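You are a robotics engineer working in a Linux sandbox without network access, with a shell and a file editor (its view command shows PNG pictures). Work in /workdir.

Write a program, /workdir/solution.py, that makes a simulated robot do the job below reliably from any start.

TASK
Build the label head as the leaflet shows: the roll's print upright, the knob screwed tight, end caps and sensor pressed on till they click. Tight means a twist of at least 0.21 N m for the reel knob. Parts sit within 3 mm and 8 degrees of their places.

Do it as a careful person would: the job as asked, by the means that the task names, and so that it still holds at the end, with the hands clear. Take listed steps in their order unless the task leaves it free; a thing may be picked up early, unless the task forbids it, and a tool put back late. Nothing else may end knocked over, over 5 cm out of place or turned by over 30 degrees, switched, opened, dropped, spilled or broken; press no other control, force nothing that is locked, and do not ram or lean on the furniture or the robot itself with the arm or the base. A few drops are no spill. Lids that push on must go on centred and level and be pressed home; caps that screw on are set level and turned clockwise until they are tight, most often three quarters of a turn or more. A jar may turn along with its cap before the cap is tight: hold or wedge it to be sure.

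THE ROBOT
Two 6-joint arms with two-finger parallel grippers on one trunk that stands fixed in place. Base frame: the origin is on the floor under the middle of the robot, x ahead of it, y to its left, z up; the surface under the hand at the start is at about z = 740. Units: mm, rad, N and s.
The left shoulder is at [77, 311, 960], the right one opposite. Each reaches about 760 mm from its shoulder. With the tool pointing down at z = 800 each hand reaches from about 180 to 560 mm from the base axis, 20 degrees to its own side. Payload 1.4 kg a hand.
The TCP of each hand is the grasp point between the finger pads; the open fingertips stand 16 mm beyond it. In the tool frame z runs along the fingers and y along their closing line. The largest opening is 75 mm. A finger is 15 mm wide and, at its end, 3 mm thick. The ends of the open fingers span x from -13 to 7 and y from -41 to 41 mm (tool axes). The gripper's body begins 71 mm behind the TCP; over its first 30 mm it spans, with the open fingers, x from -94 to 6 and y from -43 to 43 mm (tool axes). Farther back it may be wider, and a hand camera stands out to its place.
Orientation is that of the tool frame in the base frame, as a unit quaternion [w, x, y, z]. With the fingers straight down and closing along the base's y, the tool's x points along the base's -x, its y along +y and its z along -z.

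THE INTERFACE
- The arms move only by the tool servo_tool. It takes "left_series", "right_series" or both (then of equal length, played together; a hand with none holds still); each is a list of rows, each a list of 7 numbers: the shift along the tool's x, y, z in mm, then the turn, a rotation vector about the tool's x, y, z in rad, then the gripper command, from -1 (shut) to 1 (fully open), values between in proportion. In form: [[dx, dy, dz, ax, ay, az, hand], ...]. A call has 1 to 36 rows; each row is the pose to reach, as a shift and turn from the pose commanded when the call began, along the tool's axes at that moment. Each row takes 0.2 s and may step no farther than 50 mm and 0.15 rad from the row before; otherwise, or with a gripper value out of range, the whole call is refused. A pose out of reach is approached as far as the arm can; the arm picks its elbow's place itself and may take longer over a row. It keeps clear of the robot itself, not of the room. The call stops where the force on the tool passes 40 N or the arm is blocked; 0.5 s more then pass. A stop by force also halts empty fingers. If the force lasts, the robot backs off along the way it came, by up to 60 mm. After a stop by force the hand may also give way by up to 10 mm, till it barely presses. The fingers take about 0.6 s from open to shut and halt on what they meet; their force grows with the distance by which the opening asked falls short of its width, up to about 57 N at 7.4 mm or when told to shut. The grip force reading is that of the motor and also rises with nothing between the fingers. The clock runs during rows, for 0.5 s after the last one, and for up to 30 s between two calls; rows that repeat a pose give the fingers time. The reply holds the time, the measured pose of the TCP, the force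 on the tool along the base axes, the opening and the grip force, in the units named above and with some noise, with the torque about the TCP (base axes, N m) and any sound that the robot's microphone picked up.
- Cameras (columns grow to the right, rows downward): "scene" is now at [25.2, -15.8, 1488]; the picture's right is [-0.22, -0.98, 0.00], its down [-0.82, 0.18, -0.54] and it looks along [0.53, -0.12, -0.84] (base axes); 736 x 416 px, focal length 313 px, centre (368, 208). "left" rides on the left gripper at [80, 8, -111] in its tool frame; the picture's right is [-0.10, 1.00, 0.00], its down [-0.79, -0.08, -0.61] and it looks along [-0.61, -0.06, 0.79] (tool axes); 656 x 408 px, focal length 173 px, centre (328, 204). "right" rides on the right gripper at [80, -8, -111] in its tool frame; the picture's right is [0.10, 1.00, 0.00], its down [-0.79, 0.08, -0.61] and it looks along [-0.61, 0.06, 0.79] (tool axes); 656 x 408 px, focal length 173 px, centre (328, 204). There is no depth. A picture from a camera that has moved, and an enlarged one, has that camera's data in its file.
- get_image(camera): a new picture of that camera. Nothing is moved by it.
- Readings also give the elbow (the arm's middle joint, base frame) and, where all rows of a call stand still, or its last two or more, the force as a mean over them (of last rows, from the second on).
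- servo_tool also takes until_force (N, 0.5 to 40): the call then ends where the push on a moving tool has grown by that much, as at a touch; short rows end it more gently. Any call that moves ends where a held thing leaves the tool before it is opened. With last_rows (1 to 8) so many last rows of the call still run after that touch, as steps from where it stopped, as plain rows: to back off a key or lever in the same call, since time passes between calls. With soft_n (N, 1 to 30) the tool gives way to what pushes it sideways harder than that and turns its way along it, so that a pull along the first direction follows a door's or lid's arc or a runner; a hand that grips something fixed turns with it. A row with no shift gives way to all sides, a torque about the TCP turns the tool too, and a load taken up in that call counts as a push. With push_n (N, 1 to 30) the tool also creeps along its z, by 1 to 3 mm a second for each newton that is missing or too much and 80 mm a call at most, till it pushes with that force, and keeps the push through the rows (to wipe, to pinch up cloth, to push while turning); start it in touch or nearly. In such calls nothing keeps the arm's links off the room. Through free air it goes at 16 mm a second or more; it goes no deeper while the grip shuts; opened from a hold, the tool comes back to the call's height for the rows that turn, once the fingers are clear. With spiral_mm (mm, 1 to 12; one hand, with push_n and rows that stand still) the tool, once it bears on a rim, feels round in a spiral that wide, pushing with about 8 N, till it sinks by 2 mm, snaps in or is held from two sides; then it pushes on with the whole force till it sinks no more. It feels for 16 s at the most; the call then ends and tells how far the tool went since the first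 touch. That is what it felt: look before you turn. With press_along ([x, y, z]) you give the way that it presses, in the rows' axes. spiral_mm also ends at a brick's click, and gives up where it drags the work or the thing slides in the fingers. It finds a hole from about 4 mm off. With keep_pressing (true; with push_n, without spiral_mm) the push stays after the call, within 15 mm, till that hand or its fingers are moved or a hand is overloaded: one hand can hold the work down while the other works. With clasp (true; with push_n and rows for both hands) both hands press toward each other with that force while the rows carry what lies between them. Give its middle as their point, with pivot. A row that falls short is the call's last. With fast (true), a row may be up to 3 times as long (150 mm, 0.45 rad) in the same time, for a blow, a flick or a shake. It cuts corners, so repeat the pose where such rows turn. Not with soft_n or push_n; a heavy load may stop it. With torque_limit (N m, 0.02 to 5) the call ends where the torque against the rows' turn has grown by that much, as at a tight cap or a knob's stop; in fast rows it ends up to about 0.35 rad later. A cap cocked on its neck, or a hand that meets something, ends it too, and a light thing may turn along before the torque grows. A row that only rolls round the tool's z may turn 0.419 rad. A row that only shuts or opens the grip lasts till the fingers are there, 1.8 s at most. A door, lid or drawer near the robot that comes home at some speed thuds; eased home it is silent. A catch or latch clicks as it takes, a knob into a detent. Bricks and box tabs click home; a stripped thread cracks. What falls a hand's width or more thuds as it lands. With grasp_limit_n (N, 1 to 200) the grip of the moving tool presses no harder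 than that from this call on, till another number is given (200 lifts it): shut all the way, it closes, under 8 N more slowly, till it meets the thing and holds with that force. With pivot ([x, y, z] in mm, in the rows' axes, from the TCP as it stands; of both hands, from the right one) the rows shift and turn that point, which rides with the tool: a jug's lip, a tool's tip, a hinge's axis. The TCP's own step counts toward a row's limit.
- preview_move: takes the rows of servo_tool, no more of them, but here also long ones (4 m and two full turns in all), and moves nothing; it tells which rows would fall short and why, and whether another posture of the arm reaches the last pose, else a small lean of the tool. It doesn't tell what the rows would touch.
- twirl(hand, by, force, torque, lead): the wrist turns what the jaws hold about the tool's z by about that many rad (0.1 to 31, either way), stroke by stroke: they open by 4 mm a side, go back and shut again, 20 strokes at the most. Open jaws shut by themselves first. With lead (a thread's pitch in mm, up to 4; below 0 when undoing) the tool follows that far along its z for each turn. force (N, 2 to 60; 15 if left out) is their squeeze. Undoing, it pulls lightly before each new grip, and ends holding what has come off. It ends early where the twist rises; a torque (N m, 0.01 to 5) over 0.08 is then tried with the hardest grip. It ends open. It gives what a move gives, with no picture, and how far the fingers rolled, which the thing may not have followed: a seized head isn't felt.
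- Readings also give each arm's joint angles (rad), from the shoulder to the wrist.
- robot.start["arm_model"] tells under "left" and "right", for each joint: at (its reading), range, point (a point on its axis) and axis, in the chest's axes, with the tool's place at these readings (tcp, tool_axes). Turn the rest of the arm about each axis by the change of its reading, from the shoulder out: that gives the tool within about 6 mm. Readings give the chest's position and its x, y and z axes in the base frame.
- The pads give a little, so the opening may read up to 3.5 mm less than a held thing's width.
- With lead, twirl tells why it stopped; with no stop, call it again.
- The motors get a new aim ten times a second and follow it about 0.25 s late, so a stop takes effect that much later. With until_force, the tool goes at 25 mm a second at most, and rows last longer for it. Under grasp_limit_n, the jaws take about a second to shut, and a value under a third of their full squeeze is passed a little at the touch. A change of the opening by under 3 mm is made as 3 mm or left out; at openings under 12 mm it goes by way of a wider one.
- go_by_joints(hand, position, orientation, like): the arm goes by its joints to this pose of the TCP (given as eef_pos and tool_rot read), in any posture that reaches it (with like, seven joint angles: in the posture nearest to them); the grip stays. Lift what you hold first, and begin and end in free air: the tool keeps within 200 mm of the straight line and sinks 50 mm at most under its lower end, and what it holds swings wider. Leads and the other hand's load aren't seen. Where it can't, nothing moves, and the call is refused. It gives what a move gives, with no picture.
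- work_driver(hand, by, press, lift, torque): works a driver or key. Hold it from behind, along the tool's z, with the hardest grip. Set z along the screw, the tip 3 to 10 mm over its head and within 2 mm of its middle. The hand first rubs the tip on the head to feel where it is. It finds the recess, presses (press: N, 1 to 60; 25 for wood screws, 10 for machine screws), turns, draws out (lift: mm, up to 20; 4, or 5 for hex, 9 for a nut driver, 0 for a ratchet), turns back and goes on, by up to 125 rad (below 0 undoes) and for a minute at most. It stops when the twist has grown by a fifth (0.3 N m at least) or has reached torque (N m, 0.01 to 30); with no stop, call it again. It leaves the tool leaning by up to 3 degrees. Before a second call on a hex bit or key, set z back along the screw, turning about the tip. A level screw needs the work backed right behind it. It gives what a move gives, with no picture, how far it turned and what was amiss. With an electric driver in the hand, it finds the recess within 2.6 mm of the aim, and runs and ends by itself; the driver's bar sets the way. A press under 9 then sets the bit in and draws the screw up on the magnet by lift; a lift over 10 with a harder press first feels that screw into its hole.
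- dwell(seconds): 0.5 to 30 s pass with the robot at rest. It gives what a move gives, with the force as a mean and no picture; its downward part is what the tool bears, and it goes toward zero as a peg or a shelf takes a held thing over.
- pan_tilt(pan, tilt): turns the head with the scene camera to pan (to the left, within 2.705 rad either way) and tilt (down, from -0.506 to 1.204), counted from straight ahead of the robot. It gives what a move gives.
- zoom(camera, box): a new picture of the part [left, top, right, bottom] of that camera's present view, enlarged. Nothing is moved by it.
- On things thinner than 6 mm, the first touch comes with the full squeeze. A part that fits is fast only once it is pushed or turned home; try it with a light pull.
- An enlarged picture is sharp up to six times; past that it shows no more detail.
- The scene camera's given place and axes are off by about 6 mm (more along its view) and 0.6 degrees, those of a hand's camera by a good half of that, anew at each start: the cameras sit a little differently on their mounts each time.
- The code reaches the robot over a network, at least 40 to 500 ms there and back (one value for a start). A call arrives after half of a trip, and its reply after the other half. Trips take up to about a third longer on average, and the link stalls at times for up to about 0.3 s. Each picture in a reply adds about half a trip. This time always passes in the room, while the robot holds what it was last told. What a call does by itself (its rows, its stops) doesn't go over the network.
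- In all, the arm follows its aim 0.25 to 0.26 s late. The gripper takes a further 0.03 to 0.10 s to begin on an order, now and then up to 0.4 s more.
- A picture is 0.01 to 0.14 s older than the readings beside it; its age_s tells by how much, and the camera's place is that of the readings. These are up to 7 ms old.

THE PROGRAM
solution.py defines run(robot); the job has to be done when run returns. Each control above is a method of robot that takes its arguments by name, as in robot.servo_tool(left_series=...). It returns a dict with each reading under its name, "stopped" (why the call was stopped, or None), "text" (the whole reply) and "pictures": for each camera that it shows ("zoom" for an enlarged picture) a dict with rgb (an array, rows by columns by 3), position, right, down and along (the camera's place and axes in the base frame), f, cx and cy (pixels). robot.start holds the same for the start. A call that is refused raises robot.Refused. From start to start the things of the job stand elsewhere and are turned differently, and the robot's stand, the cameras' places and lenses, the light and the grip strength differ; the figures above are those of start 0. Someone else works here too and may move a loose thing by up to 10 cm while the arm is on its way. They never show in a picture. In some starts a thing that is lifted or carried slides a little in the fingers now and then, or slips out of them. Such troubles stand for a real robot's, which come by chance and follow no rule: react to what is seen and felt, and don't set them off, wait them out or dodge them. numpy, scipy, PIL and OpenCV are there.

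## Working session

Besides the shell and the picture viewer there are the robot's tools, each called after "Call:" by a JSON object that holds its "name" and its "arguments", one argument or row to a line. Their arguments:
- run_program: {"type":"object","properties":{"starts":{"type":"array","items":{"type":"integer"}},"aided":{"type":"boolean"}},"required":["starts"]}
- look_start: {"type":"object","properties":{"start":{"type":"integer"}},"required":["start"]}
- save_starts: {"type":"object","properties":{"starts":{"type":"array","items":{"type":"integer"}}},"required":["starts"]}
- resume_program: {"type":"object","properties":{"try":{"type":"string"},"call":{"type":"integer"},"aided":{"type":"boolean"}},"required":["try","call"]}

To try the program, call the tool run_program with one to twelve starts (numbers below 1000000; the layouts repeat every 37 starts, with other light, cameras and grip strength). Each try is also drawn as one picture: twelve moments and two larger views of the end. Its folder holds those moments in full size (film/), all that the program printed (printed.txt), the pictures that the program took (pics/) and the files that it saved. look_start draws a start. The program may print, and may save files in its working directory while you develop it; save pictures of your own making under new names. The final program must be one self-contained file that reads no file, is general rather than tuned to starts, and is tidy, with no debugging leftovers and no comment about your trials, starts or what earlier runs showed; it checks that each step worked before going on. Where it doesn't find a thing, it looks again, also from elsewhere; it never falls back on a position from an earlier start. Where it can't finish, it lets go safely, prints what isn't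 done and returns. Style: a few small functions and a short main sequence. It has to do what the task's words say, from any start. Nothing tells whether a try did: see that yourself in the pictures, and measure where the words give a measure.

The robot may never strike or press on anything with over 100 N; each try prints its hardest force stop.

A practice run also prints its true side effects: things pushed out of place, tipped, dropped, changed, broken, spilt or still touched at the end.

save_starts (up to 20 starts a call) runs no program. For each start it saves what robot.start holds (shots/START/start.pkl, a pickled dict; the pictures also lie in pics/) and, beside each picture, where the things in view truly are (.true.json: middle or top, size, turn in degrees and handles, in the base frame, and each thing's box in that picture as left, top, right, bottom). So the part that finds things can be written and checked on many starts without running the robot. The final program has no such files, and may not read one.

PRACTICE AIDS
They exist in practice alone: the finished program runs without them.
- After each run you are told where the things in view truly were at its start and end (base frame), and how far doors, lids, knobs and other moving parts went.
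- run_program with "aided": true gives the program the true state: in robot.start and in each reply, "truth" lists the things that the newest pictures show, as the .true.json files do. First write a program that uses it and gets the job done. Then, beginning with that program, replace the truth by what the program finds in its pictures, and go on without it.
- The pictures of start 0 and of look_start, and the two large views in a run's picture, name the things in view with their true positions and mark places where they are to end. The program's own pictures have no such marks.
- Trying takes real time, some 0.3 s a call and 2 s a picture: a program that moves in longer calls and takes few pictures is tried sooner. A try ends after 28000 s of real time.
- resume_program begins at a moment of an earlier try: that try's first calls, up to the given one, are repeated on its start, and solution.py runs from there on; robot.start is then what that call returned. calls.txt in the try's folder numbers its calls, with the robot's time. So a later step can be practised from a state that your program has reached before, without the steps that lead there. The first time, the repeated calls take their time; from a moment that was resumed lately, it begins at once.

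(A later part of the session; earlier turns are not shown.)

```bash
cd /workdir && cat src/60_handling.py src/65_screwing.py src/70_main.py
```

```text
# ---------------------------------------------------------------- taking and setting down

def settle(arm, goal, within, step=10.0):
    """Goes to a pose, and makes up for what the soft joints fall short."""
    for _ in range(3):
        arm.move(goal, step, rest=1)
        print("    settle", (arm.tool - goal)[:3, 3].round(2), np.degrees(rotvec(inv(goal) @ arm.tool)).round(2), arm.force)  #DBG
        if norm((arm.tool - goal)[:3, 3] * (1, 1, 0.6)) < within:
            return


def sight_loose(arm, part):
    """Fits the pose of a loose part to the hand's picture of it."""
    view = arm.look(apply(part.at, part.shape.middle), part.shape.radius + 30)
    at, borne = fit([view], part.shape, part.at, doubt((0.3, 0.3, 5), (5, 5, 1.5)))
    at, borne = fit([view], part.shape, at, doubt((0.3, 0.3, 3), (2, 2, 1.5)), rough=False)
    print("  loose", part.name, (at[:3, 3] - part.at[:3, 3]).round(1), round(borne, 2))  #DBG
    snap("loose", view, [(part.shape, at)])  #DBG
    if borne < 0.55:
        part.at = part.spot = None
        raise Trouble("it is no longer where it was")
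    part.at = at


def close_up(arm):
    shape = arm.load.shape
    return arm.look(apply(arm.held, shape.middle - 5 * UP), max(shape.radius, shape.height / 2) + 16)


def sight_held(arm, view):
    """Fits the pose of the held part in the hand to a picture; it may have slid."""
    shape, pads = arm.load.shape, apply(arm.tool, PAD)
    steady, slid = doubt((0.5, 1.5, 0.5), (2, 1.5, 2), arm.tool), doubt((0.5, 8, 0.5), (4, 1, 5), arm.tool)
    at, borne = fit([view], shape, arm.held, steady, pads, rough=False)
    other, better = fit([view], shape, fit([view], shape, arm.held, slid, pads)[0], steady, pads, rough=False)
    if better > borne + 0.08:
        at, borne = other, better
    change = inv(arm.tool) @ at @ arm.grip  #DBG
    print("  held", arm.load.name, apply(change, PAD).round(2) - PAD, np.degrees(rotvec(change)).round(2), round(borne, 2), round(better, 2))  #DBG
    snap("held", view, [(shape, at)])  #DBG
    arm.grip = inv(at) @ arm.tool
    if borne < 0.4:
        raise Trouble("it does not sit in the fingers as it should")


def pick(bench, arm, part, grip):
    turn = bearing(grip[:, 1]) - 90
    arm.opening = opening_for(part, turn)
    travel(bench, arm, shifted(part.at @ grip, UP * RISE), rest=1)
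    sight_loose(arm, part)
    arm.move(shifted(part.at @ grip, UP * 20), 15)
    settle(arm, part.at @ grip, 1.5, 8)
    sight_loose(arm, part)
    reply = arm.set_opening(0, grasp_limit_n=part.squeeze)
    print("  grip", part.width(turn), arm.gap, reply[arm.name + "_finger_force"])  #DBG
    grip, part.at, part.spot = inv(part.at) @ arm.tool, None, None
    if abs(arm.gap - part.width(turn) + 1) > 3.5:
        raise Trouble("the fingers missed it")
    arm.load, arm.span = part, arm.gap
    arm.grip = grip @ pose((0, apply(inv(grip), part.shape.middle)[1], 0))
    sight_held(arm, close_up(arm))
    arm.move(shifted(arm.tool, UP * RISE), 15)


def let_go(arm, rise):
    """Eases off, opens the fingers and lifts the hand."""
    arm.move(arm.tool, touching=True)
    arm.set_opening(arm.span + 14)
    arm.load.at, arm.load = arm.held, None
    arm.move(shifted(arm.tool, UP * rise), 12)


def put_down(bench, arm, target):
    travel(bench, arm, shifted(target @ arm.grip, UP * RISE), rest=1)
    sight_held(arm, close_up(arm))
    settle(arm, shifted(target @ arm.grip, UP * 8), 2, 12)
    arm.move(shifted(target @ arm.grip, -UP * 5), 3, touching=True)
    print("  down", arm.tool[:3, 3] - (target @ arm.grip)[:3, 3], arm.force)  #DBG
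    part = arm.load
    let_go(arm, RISE)
    part.at = shifted(target, (part.at - target)[:3, 3] * (1, 1, 0))


# ---------------------------------------------------------------- putting parts on the plate

def sight_plate(bench, arm, views, part, at):
    """The plate's pose as this hand sees it, past a part at a pose."""
    views = [copy(view) for view in views]
    for view in views:
        view.blinds = view.blinds + placed(part.shape.solids, at) + bench.mounted_solids()
    seen, borne = fit(views[:1], PLATE, bench.plate, doubt(0.5, 2.5), arm.tool[:3, 3])
    seen, borne = fit(views, PLATE, seen, doubt(0.5, 2.5), arm.tool[:3, 3], rough=False)
    print("  plate", (seen[:3, 3] - bench.plate[:3, 3]).round(2), np.degrees(rotvec(seen @ inv(bench.plate))).round(2), round(borne, 2))  #DBG
    snap("wide", views[0], [(PLATE, seen)])  #DBG
    if borne < 0.6:
        raise Trouble("the plate is no longer where it was")
    bench.move_plate(seen)
    return seen


def sight_both(bench, arm):
    views = [arm.look(), close_up(arm)]
    sight_held(arm, views[1])
    return sight_plate(bench, arm, views, arm.load, arm.held)


def bear_down(arm, seat, heights, forces, radii=0.0):
    """Aims the held part at heights over its seat, pressing and circling; gives where it came to and what was heard."""
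    path = []
    for k, (height, force, radius) in enumerate(zip(*np.broadcast_arrays(heights, forces, radii))):
        foot = seat @ spin(0.6 * radius * np.sin(0.6 * k), (radius * np.cos(0.9 * k), radius * np.sin(0.9 * k), height))
        path.append(arm.pressing(foot @ arm.grip, force, foot[:3, 3]))
    reply = arm.follow(path, touching=True)
    off = inv(seat) @ arm.held  #DBG
    print("  bear", round(height, 1), round(force, 1), off[:3, 3].round(2), np.degrees(rotvec(off)).round(2), arm.force, reply.get("heard") or "")  #DBG
    return (inv(seat) @ arm.held)[:3, 3], reply.get("heard") or ""


def engage(bench, arm, on_plate):
    """Starts the held part on what takes it; gives its seat as this hand sees it."""
    over, rows = arm.load.over, np.arange(30)
    hover = pose(UP * (over + 4))
    seat = sight_both(bench, arm) @ on_plate
    for reach in (1.5, 2, 2.5, 2, 3, 2.5, 3.5, 4):
        settle(arm, seat @ hover @ arm.grip, 1.5, 8)
        seat = sight_both(bench, arm) @ on_plate
        print("  off", (inv(seat @ hover) @ arm.held)[:3, 3], np.degrees(rotvec(inv(seat) @ arm.held)))  #DBG
        settle(arm, seat @ hover @ arm.grip, 1.0)
        foot, _ = bear_down(arm, seat, over + np.maximum(3 - rows, -3), np.interp(rows, (6, 29), (0, 3)),
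                            np.interp(rows, (3, 22, 29), (0, reach, 0)))
        if foot[2] < over - 2.7 and norm(foot[:2]) < 3.5:
            return seat
        arm.move(seat @ hover @ arm.grip, 5)
    raise Trouble("it does not go on")


def slide_home(arm, seat):
    foot = (inv(seat) @ arm.held)[:3, 3]
    for force in (3, 5, 8):
        if foot[2] > 3:
            foot, _ = bear_down(arm, seat, np.linspace(foot[2], -1, int(foot[2] / 4) + 3), 0)
        foot, _ = bear_down(arm, seat, max(foot[2] - 3, -1), np.linspace(1, force, 7), 1)
        if foot[2] < 4:
            return
    raise Trouble("it jams on its way down")


def click_home(arm, seat):
    """Presses harder and harder till the part is heard to snap in."""
    foot = (inv(seat) @ arm.held)[:3, 3]
    for force in range(6, 36, 3):
        foot, heard = bear_down(arm, seat, foot[2], [force - 2, force - 1, force])
        if "snap" in heard or "click" in heard or norm(foot[:2]) > 6:
            break
    bear_down(arm, seat, foot[2], np.r_[force + 2, force + 2, np.linspace(force, 0, 7)])
    if not heard:
        raise Trouble("it does not click")


def check_seated(bench, arm, part, on_plate):
    """Looks whether the part that was let go sits at its place."""
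    views = [arm.look(), arm.look(apply(part.at, part.shape.middle), part.shape.radius + 30)]
    seat = sight_plate(bench, arm, views, part, bench.plate @ on_plate) @ on_plate
    views[1].blinds += [s for p in bench.parts if p.done and p.seat[:2] != part.seat[:2] for s in placed(p.shape.solids, p.at)]
    at, borne = fit(views[1:], part.shape, seat, doubt((0.5, 0.5, 2), (0.7, 0.7, 2)))
    print("  seated", part.name, (inv(seat) @ at)[:3, 3], np.degrees(rotvec(inv(seat) @ at)), round(borne, 2))  #DBG
    snap("seated", views[1], [(part.shape, at)])  #DBG
    if borne < 0.4 or norm((at - seat)[:3, 3]) > 3:
        part.at = at if borne > 0.4 else None
        raise Trouble("it does not sit at its place")
    part.done, part.at = True, bench.plate @ on_plate


def insert(bench, arm, target):
    part, on_plate = arm.load, inv(bench.plate) @ target
    travel(bench, arm, shifted(target @ arm.grip, UP * approach_height(part)), rest=1)
    seat = engage(bench, arm, on_plate)
    if part.pitch:
        screw(bench, arm, seat)
    else:
        slide_home(arm, seat)
    if part.clicks:
        click_home(arm, seat)
    let_go(arm, min(approach_height(part) + 10, RISE))
    check_seated(bench, arm, part, on_plate)


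# ---------------------------------------------------------------- screwing the knob on

TIGHT = 0.34  # N m; well over the 0.21 asked for, as the twist is felt only roughly


class Wrench:
    """A hand that swings about the knob's axis. Turns count anticlockwise from where it first held the knob."""

    def __init__(self, bench, arm, seat):
        held = inv(seat) @ arm.held
        self.arm, self.seat, self.height, self.turn = arm, seat, held[2, 3], 0.0
        self.grip = spin(bearing(held[:, 0])) @ arm.grip
        cloud = bench.obstacles(arm.load)
        self.cloud = cloud[norm(cloud[:, :2] - seat[:2, 3], axis=1) > 40]
        self.first, self.last = (self.farthest(way) for way in (5, -5))

    def knob(self, turn):
        return self.seat @ spin(turn, UP * self.height)

    def farthest(self, step):
        for turn in range(step, 48 * step, step):
            tool = self.knob(turn) @ self.grip
            if (self.arm.slack(tool) < (0.1, 0.1, 0.15, 0.05, 0.1, 0.2)).any() or clearance(tool, 45, self.cloud) < 8:
                break
        return turn - step

    def swing(self, to, **options):
        """Swings to a turn, following the thread if the fingers are shut; gives whether it was stopped."""
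        shut = self.arm.opening == 0
        knobs = [self.knob(turn) for turn in np.linspace(self.turn, to, int(abs(to - self.turn) / (7 if shut else 8)) + 2)]
        path = [self.arm.pressing(T @ self.grip, 1.0 * shut, T[:3, 3]) for T in knobs[1:]]
        stopped = self.arm.follow(path, touching=shut, **options)["stopped"]
        if stopped:
            middle = (self.turn + to) / 2
            to = middle + bearing((inv(self.knob(middle)) @ self.arm.tool @ inv(self.grip))[:, 0])
        self.height = max(0.0, self.height + shut * self.arm.load.pitch * (to - self.turn) / 360)
        self.turn = to
        return stopped

    def twist(self):
        arm = self.arm
        return (arm.torque + np.cross(arm.tool[:3, 3] - self.seat[:3, 3], arm.force) / 1000)[2]

    def tighten(self, idle):
        """Turns on in small steps for as long as the knob resists; gives whether it came tight."""
        felt = []
        while self.turn > self.last - 3:
            self.swing(self.turn - 1.5)
            felt.append(self.twist() - idle)
            print("  tighten", round(self.turn, 1), round(bearing((inv(self.knob(self.turn)) @ self.arm.tool @ inv(self.grip))[:, 0]), 1), round(felt[-1], 2))  #DBG
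            if len(felt) > 3 and np.mean(felt[-3:]) > TIGHT:
                return True
            if len(felt) > 6 and np.mean(felt[-4:]) < 0.05:
                break
        return False


def screw(bench, arm, seat):
    """Turns the knob down, stroke by stroke, till it is tight."""
    wrench, idle, turned = Wrench(bench, arm, seat), [0.04], 0
    print("  range", wrench.first, wrench.last)  #DBG
    while turned < 10 * 360:
        stopped = wrench.swing(wrench.last, torque_limit=0.15)
        print("  stroke", round(wrench.turn), round(wrench.height, 1), (inv(seat) @ arm.tool @ inv(wrench.grip))[:3, 3], round(wrench.twist(), 2), arm.force, arm.gap)  #DBG
        if not stopped:
            idle.append(wrench.twist())
        if (stopped or idle[-1] > np.median(idle) + 0.2) and wrench.tighten(np.median(idle)):
            return
        turned += max(wrench.first - wrench.turn, 15)
        arm.move(arm.tool, touching=True)
        arm.set_opening(arm.span + 14)
        wrench.swing(wrench.first)
        arm.set_opening(0)
    raise Trouble("it does not come tight")


# ---------------------------------------------------------------- the job

def look_over(bench):
    for arm in bench.arms:
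        park(bench, arm)
    bench.find_plate()
    bench.survey()


def back_off(bench, arm):
    """After a mishap: lifts the hand clear, and sets down what it still holds."""
    if arm.load is None:
        arm.set_opening(arm.gap + 14)
    arm.move(next(raised(arm, arm.tool, TABLE + 105), arm.tool), 10)
    if arm.load:
        put_down(bench, arm, refuge(bench, arm))


def mount(bench, part):
    """Carries the part to its seat, by way of the table if need be, and starts over after a mishap."""
    for _ in range(10):
        if part.at is None:
            look_over(bench)
        if part.at is None:
            continue
        arm, grip, target, is_seat = plan(bench, part)
        park(bench, bench.arms[arm is bench.arms[0]])
        try:
            pick(bench, arm, part, grip)
            (insert if is_seat else put_down)(bench, arm, target)
        except Trouble as trouble:
            print("TROUBLE", part.name, trouble, _calls)  #DBG
            back_off(bench, arm)
        if part.done:
            return
    raise Trouble(f"the {part.name} could not be fitted")


def run(robot):
    bench = Bench(robot)
    try:
        look_over(bench)
        for arm in bench.arms:
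            calibrate(bench, arm)
        for part in bench.parts:
            mount(bench, part)
    except Trouble as trouble:
        print(f"Stopped: {trouble}. Not fitted: {', '.join(p.name for p in bench.parts if not p.done)}.")
    for arm in bench.arms:
        park(bench, arm)
```

```bash
cd /workdir && cat dev/plansim.py dev/core.py dev/mk.sh dev/logwrap.py dev/snap.py dev/lg.py dev/pr.sh dev/snaps.py; ls runs shots; ls runs/015*; nproc; free -g
```

```text
exec(open('/workdir/dev/core.py').read())
exec(open('/workdir/dev/replay.py').read())
import json,io,contextlib
NAMES={'reel hub':['reel hub'],'narrow label roll':['label roll'],'reel disc':['reel disc'],'reel knob':['reel knob'],'guide roller':['back guide roller','front guide roller'],'end cap':['back end cap','front end cap'],'card core':['card core'],'drive roller':['drive roller'],'peel block':['peel block'],'gap sensor':['gap sensor']}
def truth(s):
    T=[]
    for f in sorted(glob.glob(f'/workdir/shots/{s}/pics/*.true.json')):
        j=json.load(open(f)); j=j if isinstance(j,list) else j.get('things',j)
        for t in j:
            if not any(t['name']==u['name'] and norm(np.subtract(t['centre'],u['centre']))<2 for u in T): T.append(t)
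    return T
def make(s):
    st=pickle.load(open(f'/workdir/shots/{s}/start.pkl','rb')); b=Bench(Fake(st,[])); P={p.name:p for p in b.parts}
    leaf=None
    for t in truth(s):
        if t['name']=='label head plate': b.plate=truepose(t)
        elif 'leaflet' in t['name'] and 'label head' in t['name']: leaf=t
        elif t['name'] in NAMES:
            p=next((P[n] for n in NAMES[t['name']] if P[n].at is None),None)
            if p is None: continue
            p.at=truepose(t)
            if p.name=='gap sensor': p.at=truepose(t)@pose(UP*9,(np.pi/2,0,0))@pose(-p.shape.middle)
    c=np.array([770,b.plate[1,3]*.5,740.]) if leaf is None else np.array([*leaf['centre'][:2],740.])
    yaw=0 if leaf is None else leaf['yaw']+90
    foot=apply(spin(yaw,c),grid([-96],np.arange(-210,211,8),[0]))
    b.leaflet=np.concatenate([foot+(0.25*z,0,z) for z in range(0,280,20)])
    return b,leaf
def refresh(b):
    bare=np.ones(len(MAP),np.uint8); bare[(MAP[:,0]<215)|(abs(MAP[:,1])>560)|(MAP[:,0]>850)]=0
    loc=apply(inv(b.plate),MAP); bare[(abs(loc[:,0])<140)&(abs(loc[:,1])<75)]=0
    b.free=cv2.distanceTransform(bare.reshape(MAP_SIZE),cv2.DIST_L2,3)*MAP_STEP
if __name__=='__main__':
  for s in map(int,sys.argv[1:]):
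    b,leaf=make(s); refresh(b); out=[]
    for p in b.parts:
        if p.at is None: out.append('?'); p.done=True; p.at=seat_pose(b.plate,p); continue
        o=''
        for k in range(5):
            buf=io.StringIO()
            try:
                with contextlib.redirect_stdout(buf): arm,grip,target,is_seat=plan(b,p)
            except Trouble: o+='FAIL:'+p.name.split()[-1]; break
            w=buf.getvalue().split(); o+=f"{arm.name[0]}{w[w.index('tilt')+1]}({float(w[w.index('cost')+1]):.0f})"
            p.at=target
            if is_seat: break
        p.done=True; p.at=seat_pose(b.plate,p); out.append(o)
    print(s,'L' if leaf else '-',' '.join(out),flush=True)
import glob,sys
sys.path.insert(0,'/workdir/dev')
from lg import *
for _f in sorted(glob.glob('/workdir/src/*.py')): exec(compile(open(_f).read(),_f,'exec'))
def overlay(view,items,scale=1):
    im=cv2.resize(view.rgb,None,fx=scale,fy=scale,interpolation=cv2.INTER_CUBIC)
    for it in items:
        shape,T=it[:2]; col=it[2] if len(it)>2 else (255,0,255)
        pts,_=view.visible_edges(shape,T,500)
        for p in view.project(apply(T,pts)): cv2.circle(im,tuple(np.round(((p+.5)*scale-.5)*8).astype(int)),5,col,-1,cv2.LINE_AA,3)
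    return im
def toolpose(o,h):
    q=o[h+'_tool_rot']; return pose(o[h+'_eef_pos'],Rotation.from_quat([*q[1:],q[0]]).as_rotvec())
def truepose(t): return spin(t['yaw'],[t['centre'][0],t['centre'][1],740])
#!/bin/bash
cd /workdir && cat src/*.py "$@" dev/snap.py dev/logwrap.py > solution.py && python -m py_compile solution.py

# ---- development logging ----
import pickle as _pickle, time as _time, os as _os
class _Log:
    def __init__(s, robot):
        s.r = robot; s.start = robot.start; s.Refused = robot.Refused; s.n = 0; s.old = []
        if "left" not in robot.start.get("pictures", {}):
            name, upto = open("/workdir/dev/resume.txt").read().split()
            f = open(f"/workdir/runs/{name}/log.pkl", "rb")
            s.old = [_pickle.load(f) for _ in range(int(upto) + 1)]
            s.start = s.old[0][2]
        s.f = open("log.pkl", "wb"); _pickle.dump(("start", {}, s.start, 0), s.f)
    def __getattr__(s, name):
        def call(**kw):
            t0 = _time.time()
            s.n += 1
            if s.n < len(s.old):
                assert s.old[s.n][0] == name, (s.n, name, s.old[s.n][0])
                out = s.old[s.n][2]
                if s.n == len(s.old) - 1: print("=== LIVE FROM HERE")
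            else:
                out = getattr(s.r, name)(**kw)
            _calls[0] = s.n
            _pickle.dump((name, kw, out, _time.time() - t0), s.f); s.f.flush()
            return out
        return call
_calls = [0]
_run = run
def run(robot):
    try:
        _run(_Log(robot))
    finally:
        print("cpu", _time.process_time()); print(" " * 1600 + ".")

# ---- development pictures ----
np.set_printoptions(precision=2, suppress=True, linewidth=200)
_snaps = [0]
def snap(name, view, items, free=()):
    import copy
    im = view.rgb.copy()
    bare = copy.copy(view); bare.blinds = view.blinds[:6]
    for v, its, col in ((view, items, (255, 0, 255)), (bare, free, (255, 255, 0))):
        for shape, T in its:
            pts, _ = v.visible_edges(shape, T, 400)
            for p in v.project(apply(T, pts)):
                cv2.circle(im, tuple(np.round(p * 8).astype(int)), 4, col, -1, cv2.LINE_AA, 3)
    _snaps[0] += 1
    cv2.putText(im, f"{_snaps[0]} {name}", (4, 16), 0, 0.6, (255, 255, 255), 2)
    cv2.imwrite(f"snap_{_snaps[0]:03d}_{name}.jpg", im[..., ::-1])
    print("    snap", _snaps[0], name, "call", _calls[0])
import pickle,glob,numpy as np,cv2
np.set_printoptions(precision=2,suppress=True,linewidth=200)
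def load(n,s='*'):
    f=open(glob.glob(f'/workdir/runs/{n:03d}_start{s}/log.pkl')[0],'rb'); L=[]
    while True:
        try: L.append(pickle.load(f))
        except Exception: break
    return L
def pics(L): return [(i,k,p) for i,l in enumerate(L) for k,p in l[2].get('pictures',{}).items()]
def sheet(ims,cols,name,scale=1):
    H=max(m.shape[0] for m in ims);W=max(m.shape[1] for m in ims)
    rows=-(-len(ims)//cols);S=np.zeros((rows*H,cols*W,3),np.uint8)
    for i,m in enumerate(ims): S[i//cols*H:i//cols*H+m.shape[0],i%cols*W:i%cols*W+m.shape[1]]=m
    if scale!=1: S=cv2.resize(S,None,fx=scale,fy=scale,interpolation=cv2.INTER_AREA)
    cv2.imwrite('/workdir/pics/'+name+'.png',S[...,::-1])
def plot(rows,name='a',W=1300,H=150):
    ims=[]
    for title,series in rows:
        im=np.full((H,W,3),255,np.uint8); lo=min(np.nanmin(s) for s in series); hi=max(np.nanmax(s) for s in series)+1e-9
        for s,c in zip(series,[(0,0,0),(255,0,0),(0,0,255),(0,160,0),(200,120,0)]):
            p=np.c_[50+np.arange(len(s))*(W-60)/max(1,len(s)-1),H-8-(np.array(s)-lo)/(hi-lo)*(H-16)].astype(np.int32)
            cv2.polylines(im,[p],False,c,1,cv2.LINE_AA)
            for q in p: cv2.circle(im,tuple(q),1,c,-1)
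        cv2.putText(im,f'{hi:.1f}',(0,12),0,.4,(0,0,0));cv2.putText(im,f'{lo:.1f}',(0,H-4),0,.4,(0,0,0));cv2.putText(im,title,(0,H//2),0,.4,(0,0,200)); im[-1]=128
        ims.append(im)
    sheet(ims,1,name)
#!/bin/bash
# pr.sh RUN START PATTERN
grep -E "$3" /workdir/runs/$(printf %03d $1)_start$2/printed.txt | cut -c1-${4:-150}
import sys,glob,cv2
sys.path.insert(0,'/workdir/dev')
from lg import *
d=glob.glob(f'/workdir/runs/{int(sys.argv[1]):03d}_start{sys.argv[2]}')[0]
ims=[cv2.imread(glob.glob(f'{d}/snap_{int(k):03d}_*')[0])[...,::-1] for k in sys.argv[3:]]
sheet(ims,3 if len(ims)>4 else 2,'a',0.75 if len(ims)>4 else 1)
runs:
002_start1
003_start1
004_start9
005_start5
005_start9
006_start18
006_start5
006_start8
006_start9
007_start0
007_start8
012_start8
014_start8
015_start0
015_start1
015_start2
015_start3
015_start4
015_start5

shots:
0
1
10
11
12
13
14
15
16
17
18
19
2
3
4
5
6
7
8
9
runs/015_start0:
calls.txt
film
film.png
log.pkl
pics
printed.txt
snap_001_loose.jpg
snap_002_loose.jpg
snap_003_held.jpg
snap_004_held.jpg
snap_005_wide.jpg
snap_006_held.jpg
snap_007_wide.jpg
snap_008_wide.jpg
snap_009_seated.jpg
snap_010_loose.jpg
snap_011_loose.jpg
snap_012_held.jpg
snap_013_held.jpg
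snap_014_wide.jpg
snap_015_held.jpg
snap_016_wide.jpg
snap_017_wide.jpg
snap_018_seated.jpg
snap_019_loose.jpg
snap_020_loose.jpg
snap_021_held.jpg
snap_022_held.jpg
snap_023_wide.jpg
snap_024_held.jpg
snap_025_wide.jpg
snap_026_wide.jpg
snap_027_seated.jpg
snap_028_loose.jpg
snap_029_loose.jpg
snap_030_held.jpg
snap_031_held.jpg
snap_032_wide.jpg
snap_033_held.jpg
snap_034_wide.jpg
snap_035_wide.jpg
snap_036_seated.jpg
snap_037_loose.jpg
snap_038_loose.jpg
snap_039_held.jpg
snap_040_held.jpg
snap_041_loose.jpg
snap_042_loose.jpg
snap_043_held.jpg
snap_044_held.jpg
snap_045_wide.jpg
snap_046_held.jpg
snap_047_wide.jpg
snap_048_wide.jpg
snap_049_seated.jpg
snap_050_loose.jpg
snap_051_loose.jpg
snap_052_held.jpg
snap_053_held.jpg
snap_054_wide.jpg
snap_055_held.jpg
snap_056_wide.jpg
snap_057_wide.jpg
snap_058_seated.jpg
solution.py

runs/015_start1:
calls.txt
film
film.png
log.pkl
pics
printed.txt
snap_001_loose.jpg
snap_002_loose.jpg
snap_003_held.jpg
snap_004_held.jpg
snap_005_wide.jpg
snap_006_held.jpg
snap_007_wide.jpg
snap_008_wide.jpg
snap_009_seated.jpg
snap_010_loose.jpg
snap_011_loose.jpg
snap_012_held.jpg
snap_013_held.jpg
snap_014_wide.jpg
snap_015_held.jpg
snap_016_wide.jpg
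snap_017_wide.jpg
snap_018_seated.jpg
snap_019_loose.jpg
snap_020_loose.jpg
snap_021_held.jpg
snap_022_held.jpg
snap_023_wide.jpg
snap_024_held.jpg
snap_025_wide.jpg
snap_026_wide.jpg
snap_027_seated.jpg
snap_028_loose.jpg
snap_029_loose.jpg
snap_030_held.jpg
snap_031_held.jpg
snap_032_wide.jpg
snap_033_held.jpg
snap_034_wide.jpg
snap_035_held.jpg
snap_036_wide.jpg
snap_037_held.jpg
snap_038_wide.jpg
snap_039_wide.jpg
snap_040_seated.jpg
solution.py

runs/015_start2:
calls.txt
film
film.png
log.pkl
pics
printed.txt
snap_001_loose.jpg
snap_002_loose.jpg
snap_003_held.jpg
snap_004_held.jpg
snap_005_loose.jpg
snap_006_loose.jpg
snap_007_held.jpg
snap_008_held.jpg
snap_009_wide.jpg
snap_010_held.jpg
snap_011_wide.jpg
snap_012_wide.jpg
snap_013_seated.jpg
snap_014_loose.jpg
snap_015_loose.jpg
snap_016_held.jpg
snap_017_held.jpg
snap_018_wide.jpg
snap_019_held.jpg
snap_020_wide.jpg
snap_021_wide.jpg
snap_022_seated.jpg
snap_023_loose.jpg
snap_024_loose.jpg
snap_025_held.jpg
snap_026_held.jpg
snap_027_wide.jpg
snap_028_held.jpg
snap_029_wide.jpg
snap_030_wide.jpg
snap_031_seated.jpg
snap_032_loose.jpg
snap_033_loose.jpg
snap_034_held.jpg
snap_035_held.jpg
snap_036_wide.jpg
snap_037_held.jpg
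snap_038_wide.jpg
snap_039_wide.jpg
snap_040_seated.jpg
snap_041_loose.jpg
snap_042_loose.jpg
snap_043_held.jpg
snap_044_held.jpg
snap_045_wide.jpg
snap_046_held.jpg
snap_047_wide.jpg
snap_048_wide.jpg
snap_049_seated.jpg
snap_050_loose.jpg
snap_051_loose.jpg
snap_052_held.jpg
snap_053_held.jpg
snap_054_wide.jpg
snap_055_held.jpg
snap_056_wide.jpg
snap_057_wide.jpg
snap_058_seated.jpg
snap_059_loose.jpg
snap_060_loose.jpg
snap_061_held.jpg
snap_062_held.jpg
snap_063_wide.jpg
snap_064_held.jpg
snap_065_wide.jpg
snap_066_wide.jpg
snap_067_seated.jpg
solution.py

runs/015_start3:
calls.txt
film
film.png
log.pkl
pics
printed.txt
snap_001_loose.jpg
snap_002_loose.jpg
snap_003_held.jpg
snap_004_held.jpg
snap_005_wide.jpg
snap_006_held.jpg
snap_007_wide.jpg
snap_008_wide.jpg
snap_009_seated.jpg
snap_010_loose.jpg
snap_011_loose.jpg
snap_012_held.jpg
snap_013_held.jpg
snap_014_loose.jpg
snap_015_loose.jpg
snap_016_held.jpg
snap_017_held.jpg
snap_018_wide.jpg
snap_019_held.jpg
snap_020_wide.jpg
snap_021_wide.jpg
snap_022_seated.jpg
snap_023_loose.jpg
snap_024_loose.jpg
snap_025_held.jpg
snap_026_held.jpg
snap_027_loose.jpg
snap_028_loose.jpg
snap_029_held.jpg
snap_030_held.jpg
snap_031_wide.jpg
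snap_032_held.jpg
snap_033_wide.jpg
snap_034_wide.jpg
snap_035_seated.jpg
snap_036_loose.jpg
snap_037_loose.jpg
snap_038_held.jpg
snap_039_held.jpg
snap_040_wide.jpg
snap_041_held.jpg
snap_042_wide.jpg
snap_043_wide.jpg
snap_044_seated.jpg
snap_045_loose.jpg
snap_046_loose.jpg
snap_047_held.jpg
snap_048_held.jpg
snap_049_wide.jpg
snap_050_held.jpg
snap_051_wide.jpg
snap_052_wide.jpg
snap_053_seated.jpg
snap_054_loose.jpg
snap_055_loose.jpg
snap_056_held.jpg
snap_057_held.jpg
snap_058_wide.jpg
snap_059_held.jpg
snap_060_wide.jpg
snap_061_wide.jpg
snap_062_seated.jpg
solution.py

runs/015_start4:
calls.txt
film
film.png
log.pkl
pics
printed.txt
snap_001_loose.jpg
snap_002_loose.jpg
snap_003_held.jpg
snap_004_held.jpg
snap_005_wide.jpg
snap_006_held.jpg
snap_007_wide.jpg
snap_008_wide.jpg
snap_009_seated.jpg
snap_010_loose.jpg
snap_011_loose.jpg
snap_012_held.jpg
snap_013_held.jpg
snap_014_wide.jpg
snap_015_held.jpg
snap_016_wide.jpg
snap_017_wide.jpg
snap_018_seated.jpg
snap_019_loose.jpg
snap_020_loose.jpg
snap_021_held.jpg
snap_022_held.jpg
snap_023_wide.jpg
snap_024_held.jpg
snap_025_wide.jpg
snap_026_wide.jpg
snap_027_seated.jpg
snap_028_loose.jpg
snap_029_loose.jpg
snap_030_held.jpg
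snap_031_held.jpg
snap_032_wide.jpg
snap_033_held.jpg
snap_034_wide.jpg
snap_035_wide.jpg
snap_036_seated.jpg
snap_037_loose.jpg
snap_038_loose.jpg
snap_039_held.jpg
snap_040_held.jpg
snap_041_wide.jpg
snap_042_held.jpg
snap_043_wide.jpg
snap_044_wide.jpg
snap_045_seated.jpg
snap_046_loose.jpg
snap_047_loose.jpg
snap_048_held.jpg
snap_049_held.jpg
snap_050_wide.jpg
snap_051_held.jpg
snap_052_wide.jpg
snap_053_wide.jpg
snap_054_seated.jpg
snap_055_loose.jpg
snap_056_loose.jpg
snap_057_held.jpg
snap_058_held.jpg
snap_059_wide.jpg
snap_060_held.jpg
snap_061_wide.jpg
snap_062_held.jpg
snap_063_loose.jpg
snap_064_loose.jpg
snap_065_held.jpg
snap_066_held.jpg
snap_067_wide.jpg
snap_068_held.jpg
snap_069_wide.jpg
snap_070_wide.jpg
snap_071_seated.jpg
snap_072_loose.jpg
snap_073_loose.jpg
snap_074_held.jpg
snap_075_held.jpg
snap_076_wide.jpg
snap_077_held.jpg
snap_078_wide.jpg
snap_079_held.jpg
snap_080_wide.jpg
snap_081_wide.jpg
snap_082_seated.jpg
snap_083_loose.jpg
snap_084_loose.jpg
snap_085_held.jpg
snap_086_held.jpg
snap_087_wide.jpg
snap_088_held.jpg
snap_089_wide.jpg
snap_090_wide.jpg
snap_091_seated.jpg
snap_092_loose.jpg
snap_093_loose.jpg
snap_094_held.jpg
snap_095_held.jpg
snap_096_wide.jpg
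snap_097_held.jpg
snap_098_wide.jpg
snap_099_wide.jpg
snap_100_seated.jpg
snap_101_loose.jpg
snap_102_loose.jpg
snap_103_held.jpg
snap_104_held.jpg
snap_105_wide.jpg
snap_106_held.jpg
snap_107_wide.jpg
snap_108_wide.jpg
snap_109_seated.jpg
snap_110_loose.jpg
snap_111_loose.jpg
snap_112_held.jpg
snap_113_held.jpg
snap_114_loose.jpg
snap_115_loose.jpg
snap_116_held.jpg
snap_117_held.jpg
snap_118_loose.jpg
snap_119_loose.jpg
snap_120_held.jpg
snap_121_held.jpg
snap_122_wide.jpg
snap_123_held.jpg
snap_124_wide.jpg
snap_125_wide.jpg
snap_126_seated.jpg
solution.py

runs/015_start5:
calls.txt
film
film.png
log.pkl
pics
printed.txt
snap_001_loose.jpg
snap_002_loose.jpg
snap_003_held.jpg
snap_004_held.jpg
snap_005_wide.jpg
snap_006_held.jpg
snap_007_wide.jpg
snap_008_held.jpg
snap_009_wide.jpg
snap_010_wide.jpg
snap_011_seated.jpg
snap_012_loose.jpg
snap_013_loose.jpg
snap_014_held.jpg
snap_015_held.jpg
snap_016_wide.jpg
snap_017_held.jpg
snap_018_wide.jpg
snap_019_wide.jpg
snap_020_seated.jpg
snap_021_loose.jpg
snap_022_loose.jpg
snap_023_held.jpg
snap_024_held.jpg
snap_025_wide.jpg
snap_026_held.jpg
snap_027_wide.jpg
snap_028_wide.jpg
snap_029_seated.jpg
snap_030_loose.jpg
snap_031_loose.jpg
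snap_032_held.jpg
snap_033_held.jpg
snap_034_wide.jpg
snap_035_held.jpg
snap_036_wide.jpg
snap_037_wide.jpg
snap_038_seated.jpg
snap_039_loose.jpg
snap_040_loose.jpg
snap_041_held.jpg
snap_042_held.jpg
snap_043_wide.jpg
snap_044_held.jpg
snap_045_wide.jpg
snap_046_wide.jpg
snap_047_seated.jpg
snap_048_loose.jpg
snap_049_loose.jpg
snap_050_held.jpg
snap_051_held.jpg
snap_052_wide.jpg
snap_053_held.jpg
snap_054_wide.jpg
snap_055_wide.jpg
snap_056_seated.jpg
snap_057_loose.jpg
snap_058_loose.jpg
snap_059_held.jpg
snap_060_held.jpg
snap_061_wide.jpg
snap_062_held.jpg
snap_063_wide.jpg
snap_064_wide.jpg
snap_065_seated.jpg
snap_066_loose.jpg
snap_067_loose.jpg
snap_068_held.jpg
snap_069_held.jpg
snap_070_wide.jpg
snap_071_held.jpg
snap_072_wide.jpg
snap_073_held.jpg
snap_074_wide.jpg
snap_075_held.jpg
snap_076_wide.jpg
snap_077_wide.jpg
snap_078_seated.jpg
snap_079_loose.jpg
snap_080_loose.jpg
snap_081_held.jpg
snap_082_held.jpg
snap_083_wide.jpg
snap_084_held.jpg
snap_085_wide.jpg
snap_086_wide.jpg
snap_087_seated.jpg
snap_088_loose.jpg
snap_089_loose.jpg
snap_090_held.jpg
snap_091_held.jpg
snap_092_wide.jpg
snap_093_held.jpg
snap_094_wide.jpg
snap_095_wide.jpg
snap_096_seated.jpg
snap_097_loose.jpg
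solution.py
2
               total        used        free      shared  buff/cache   available
Mem:               3           0           3           0           0           3
Swap:              0           0           0
```

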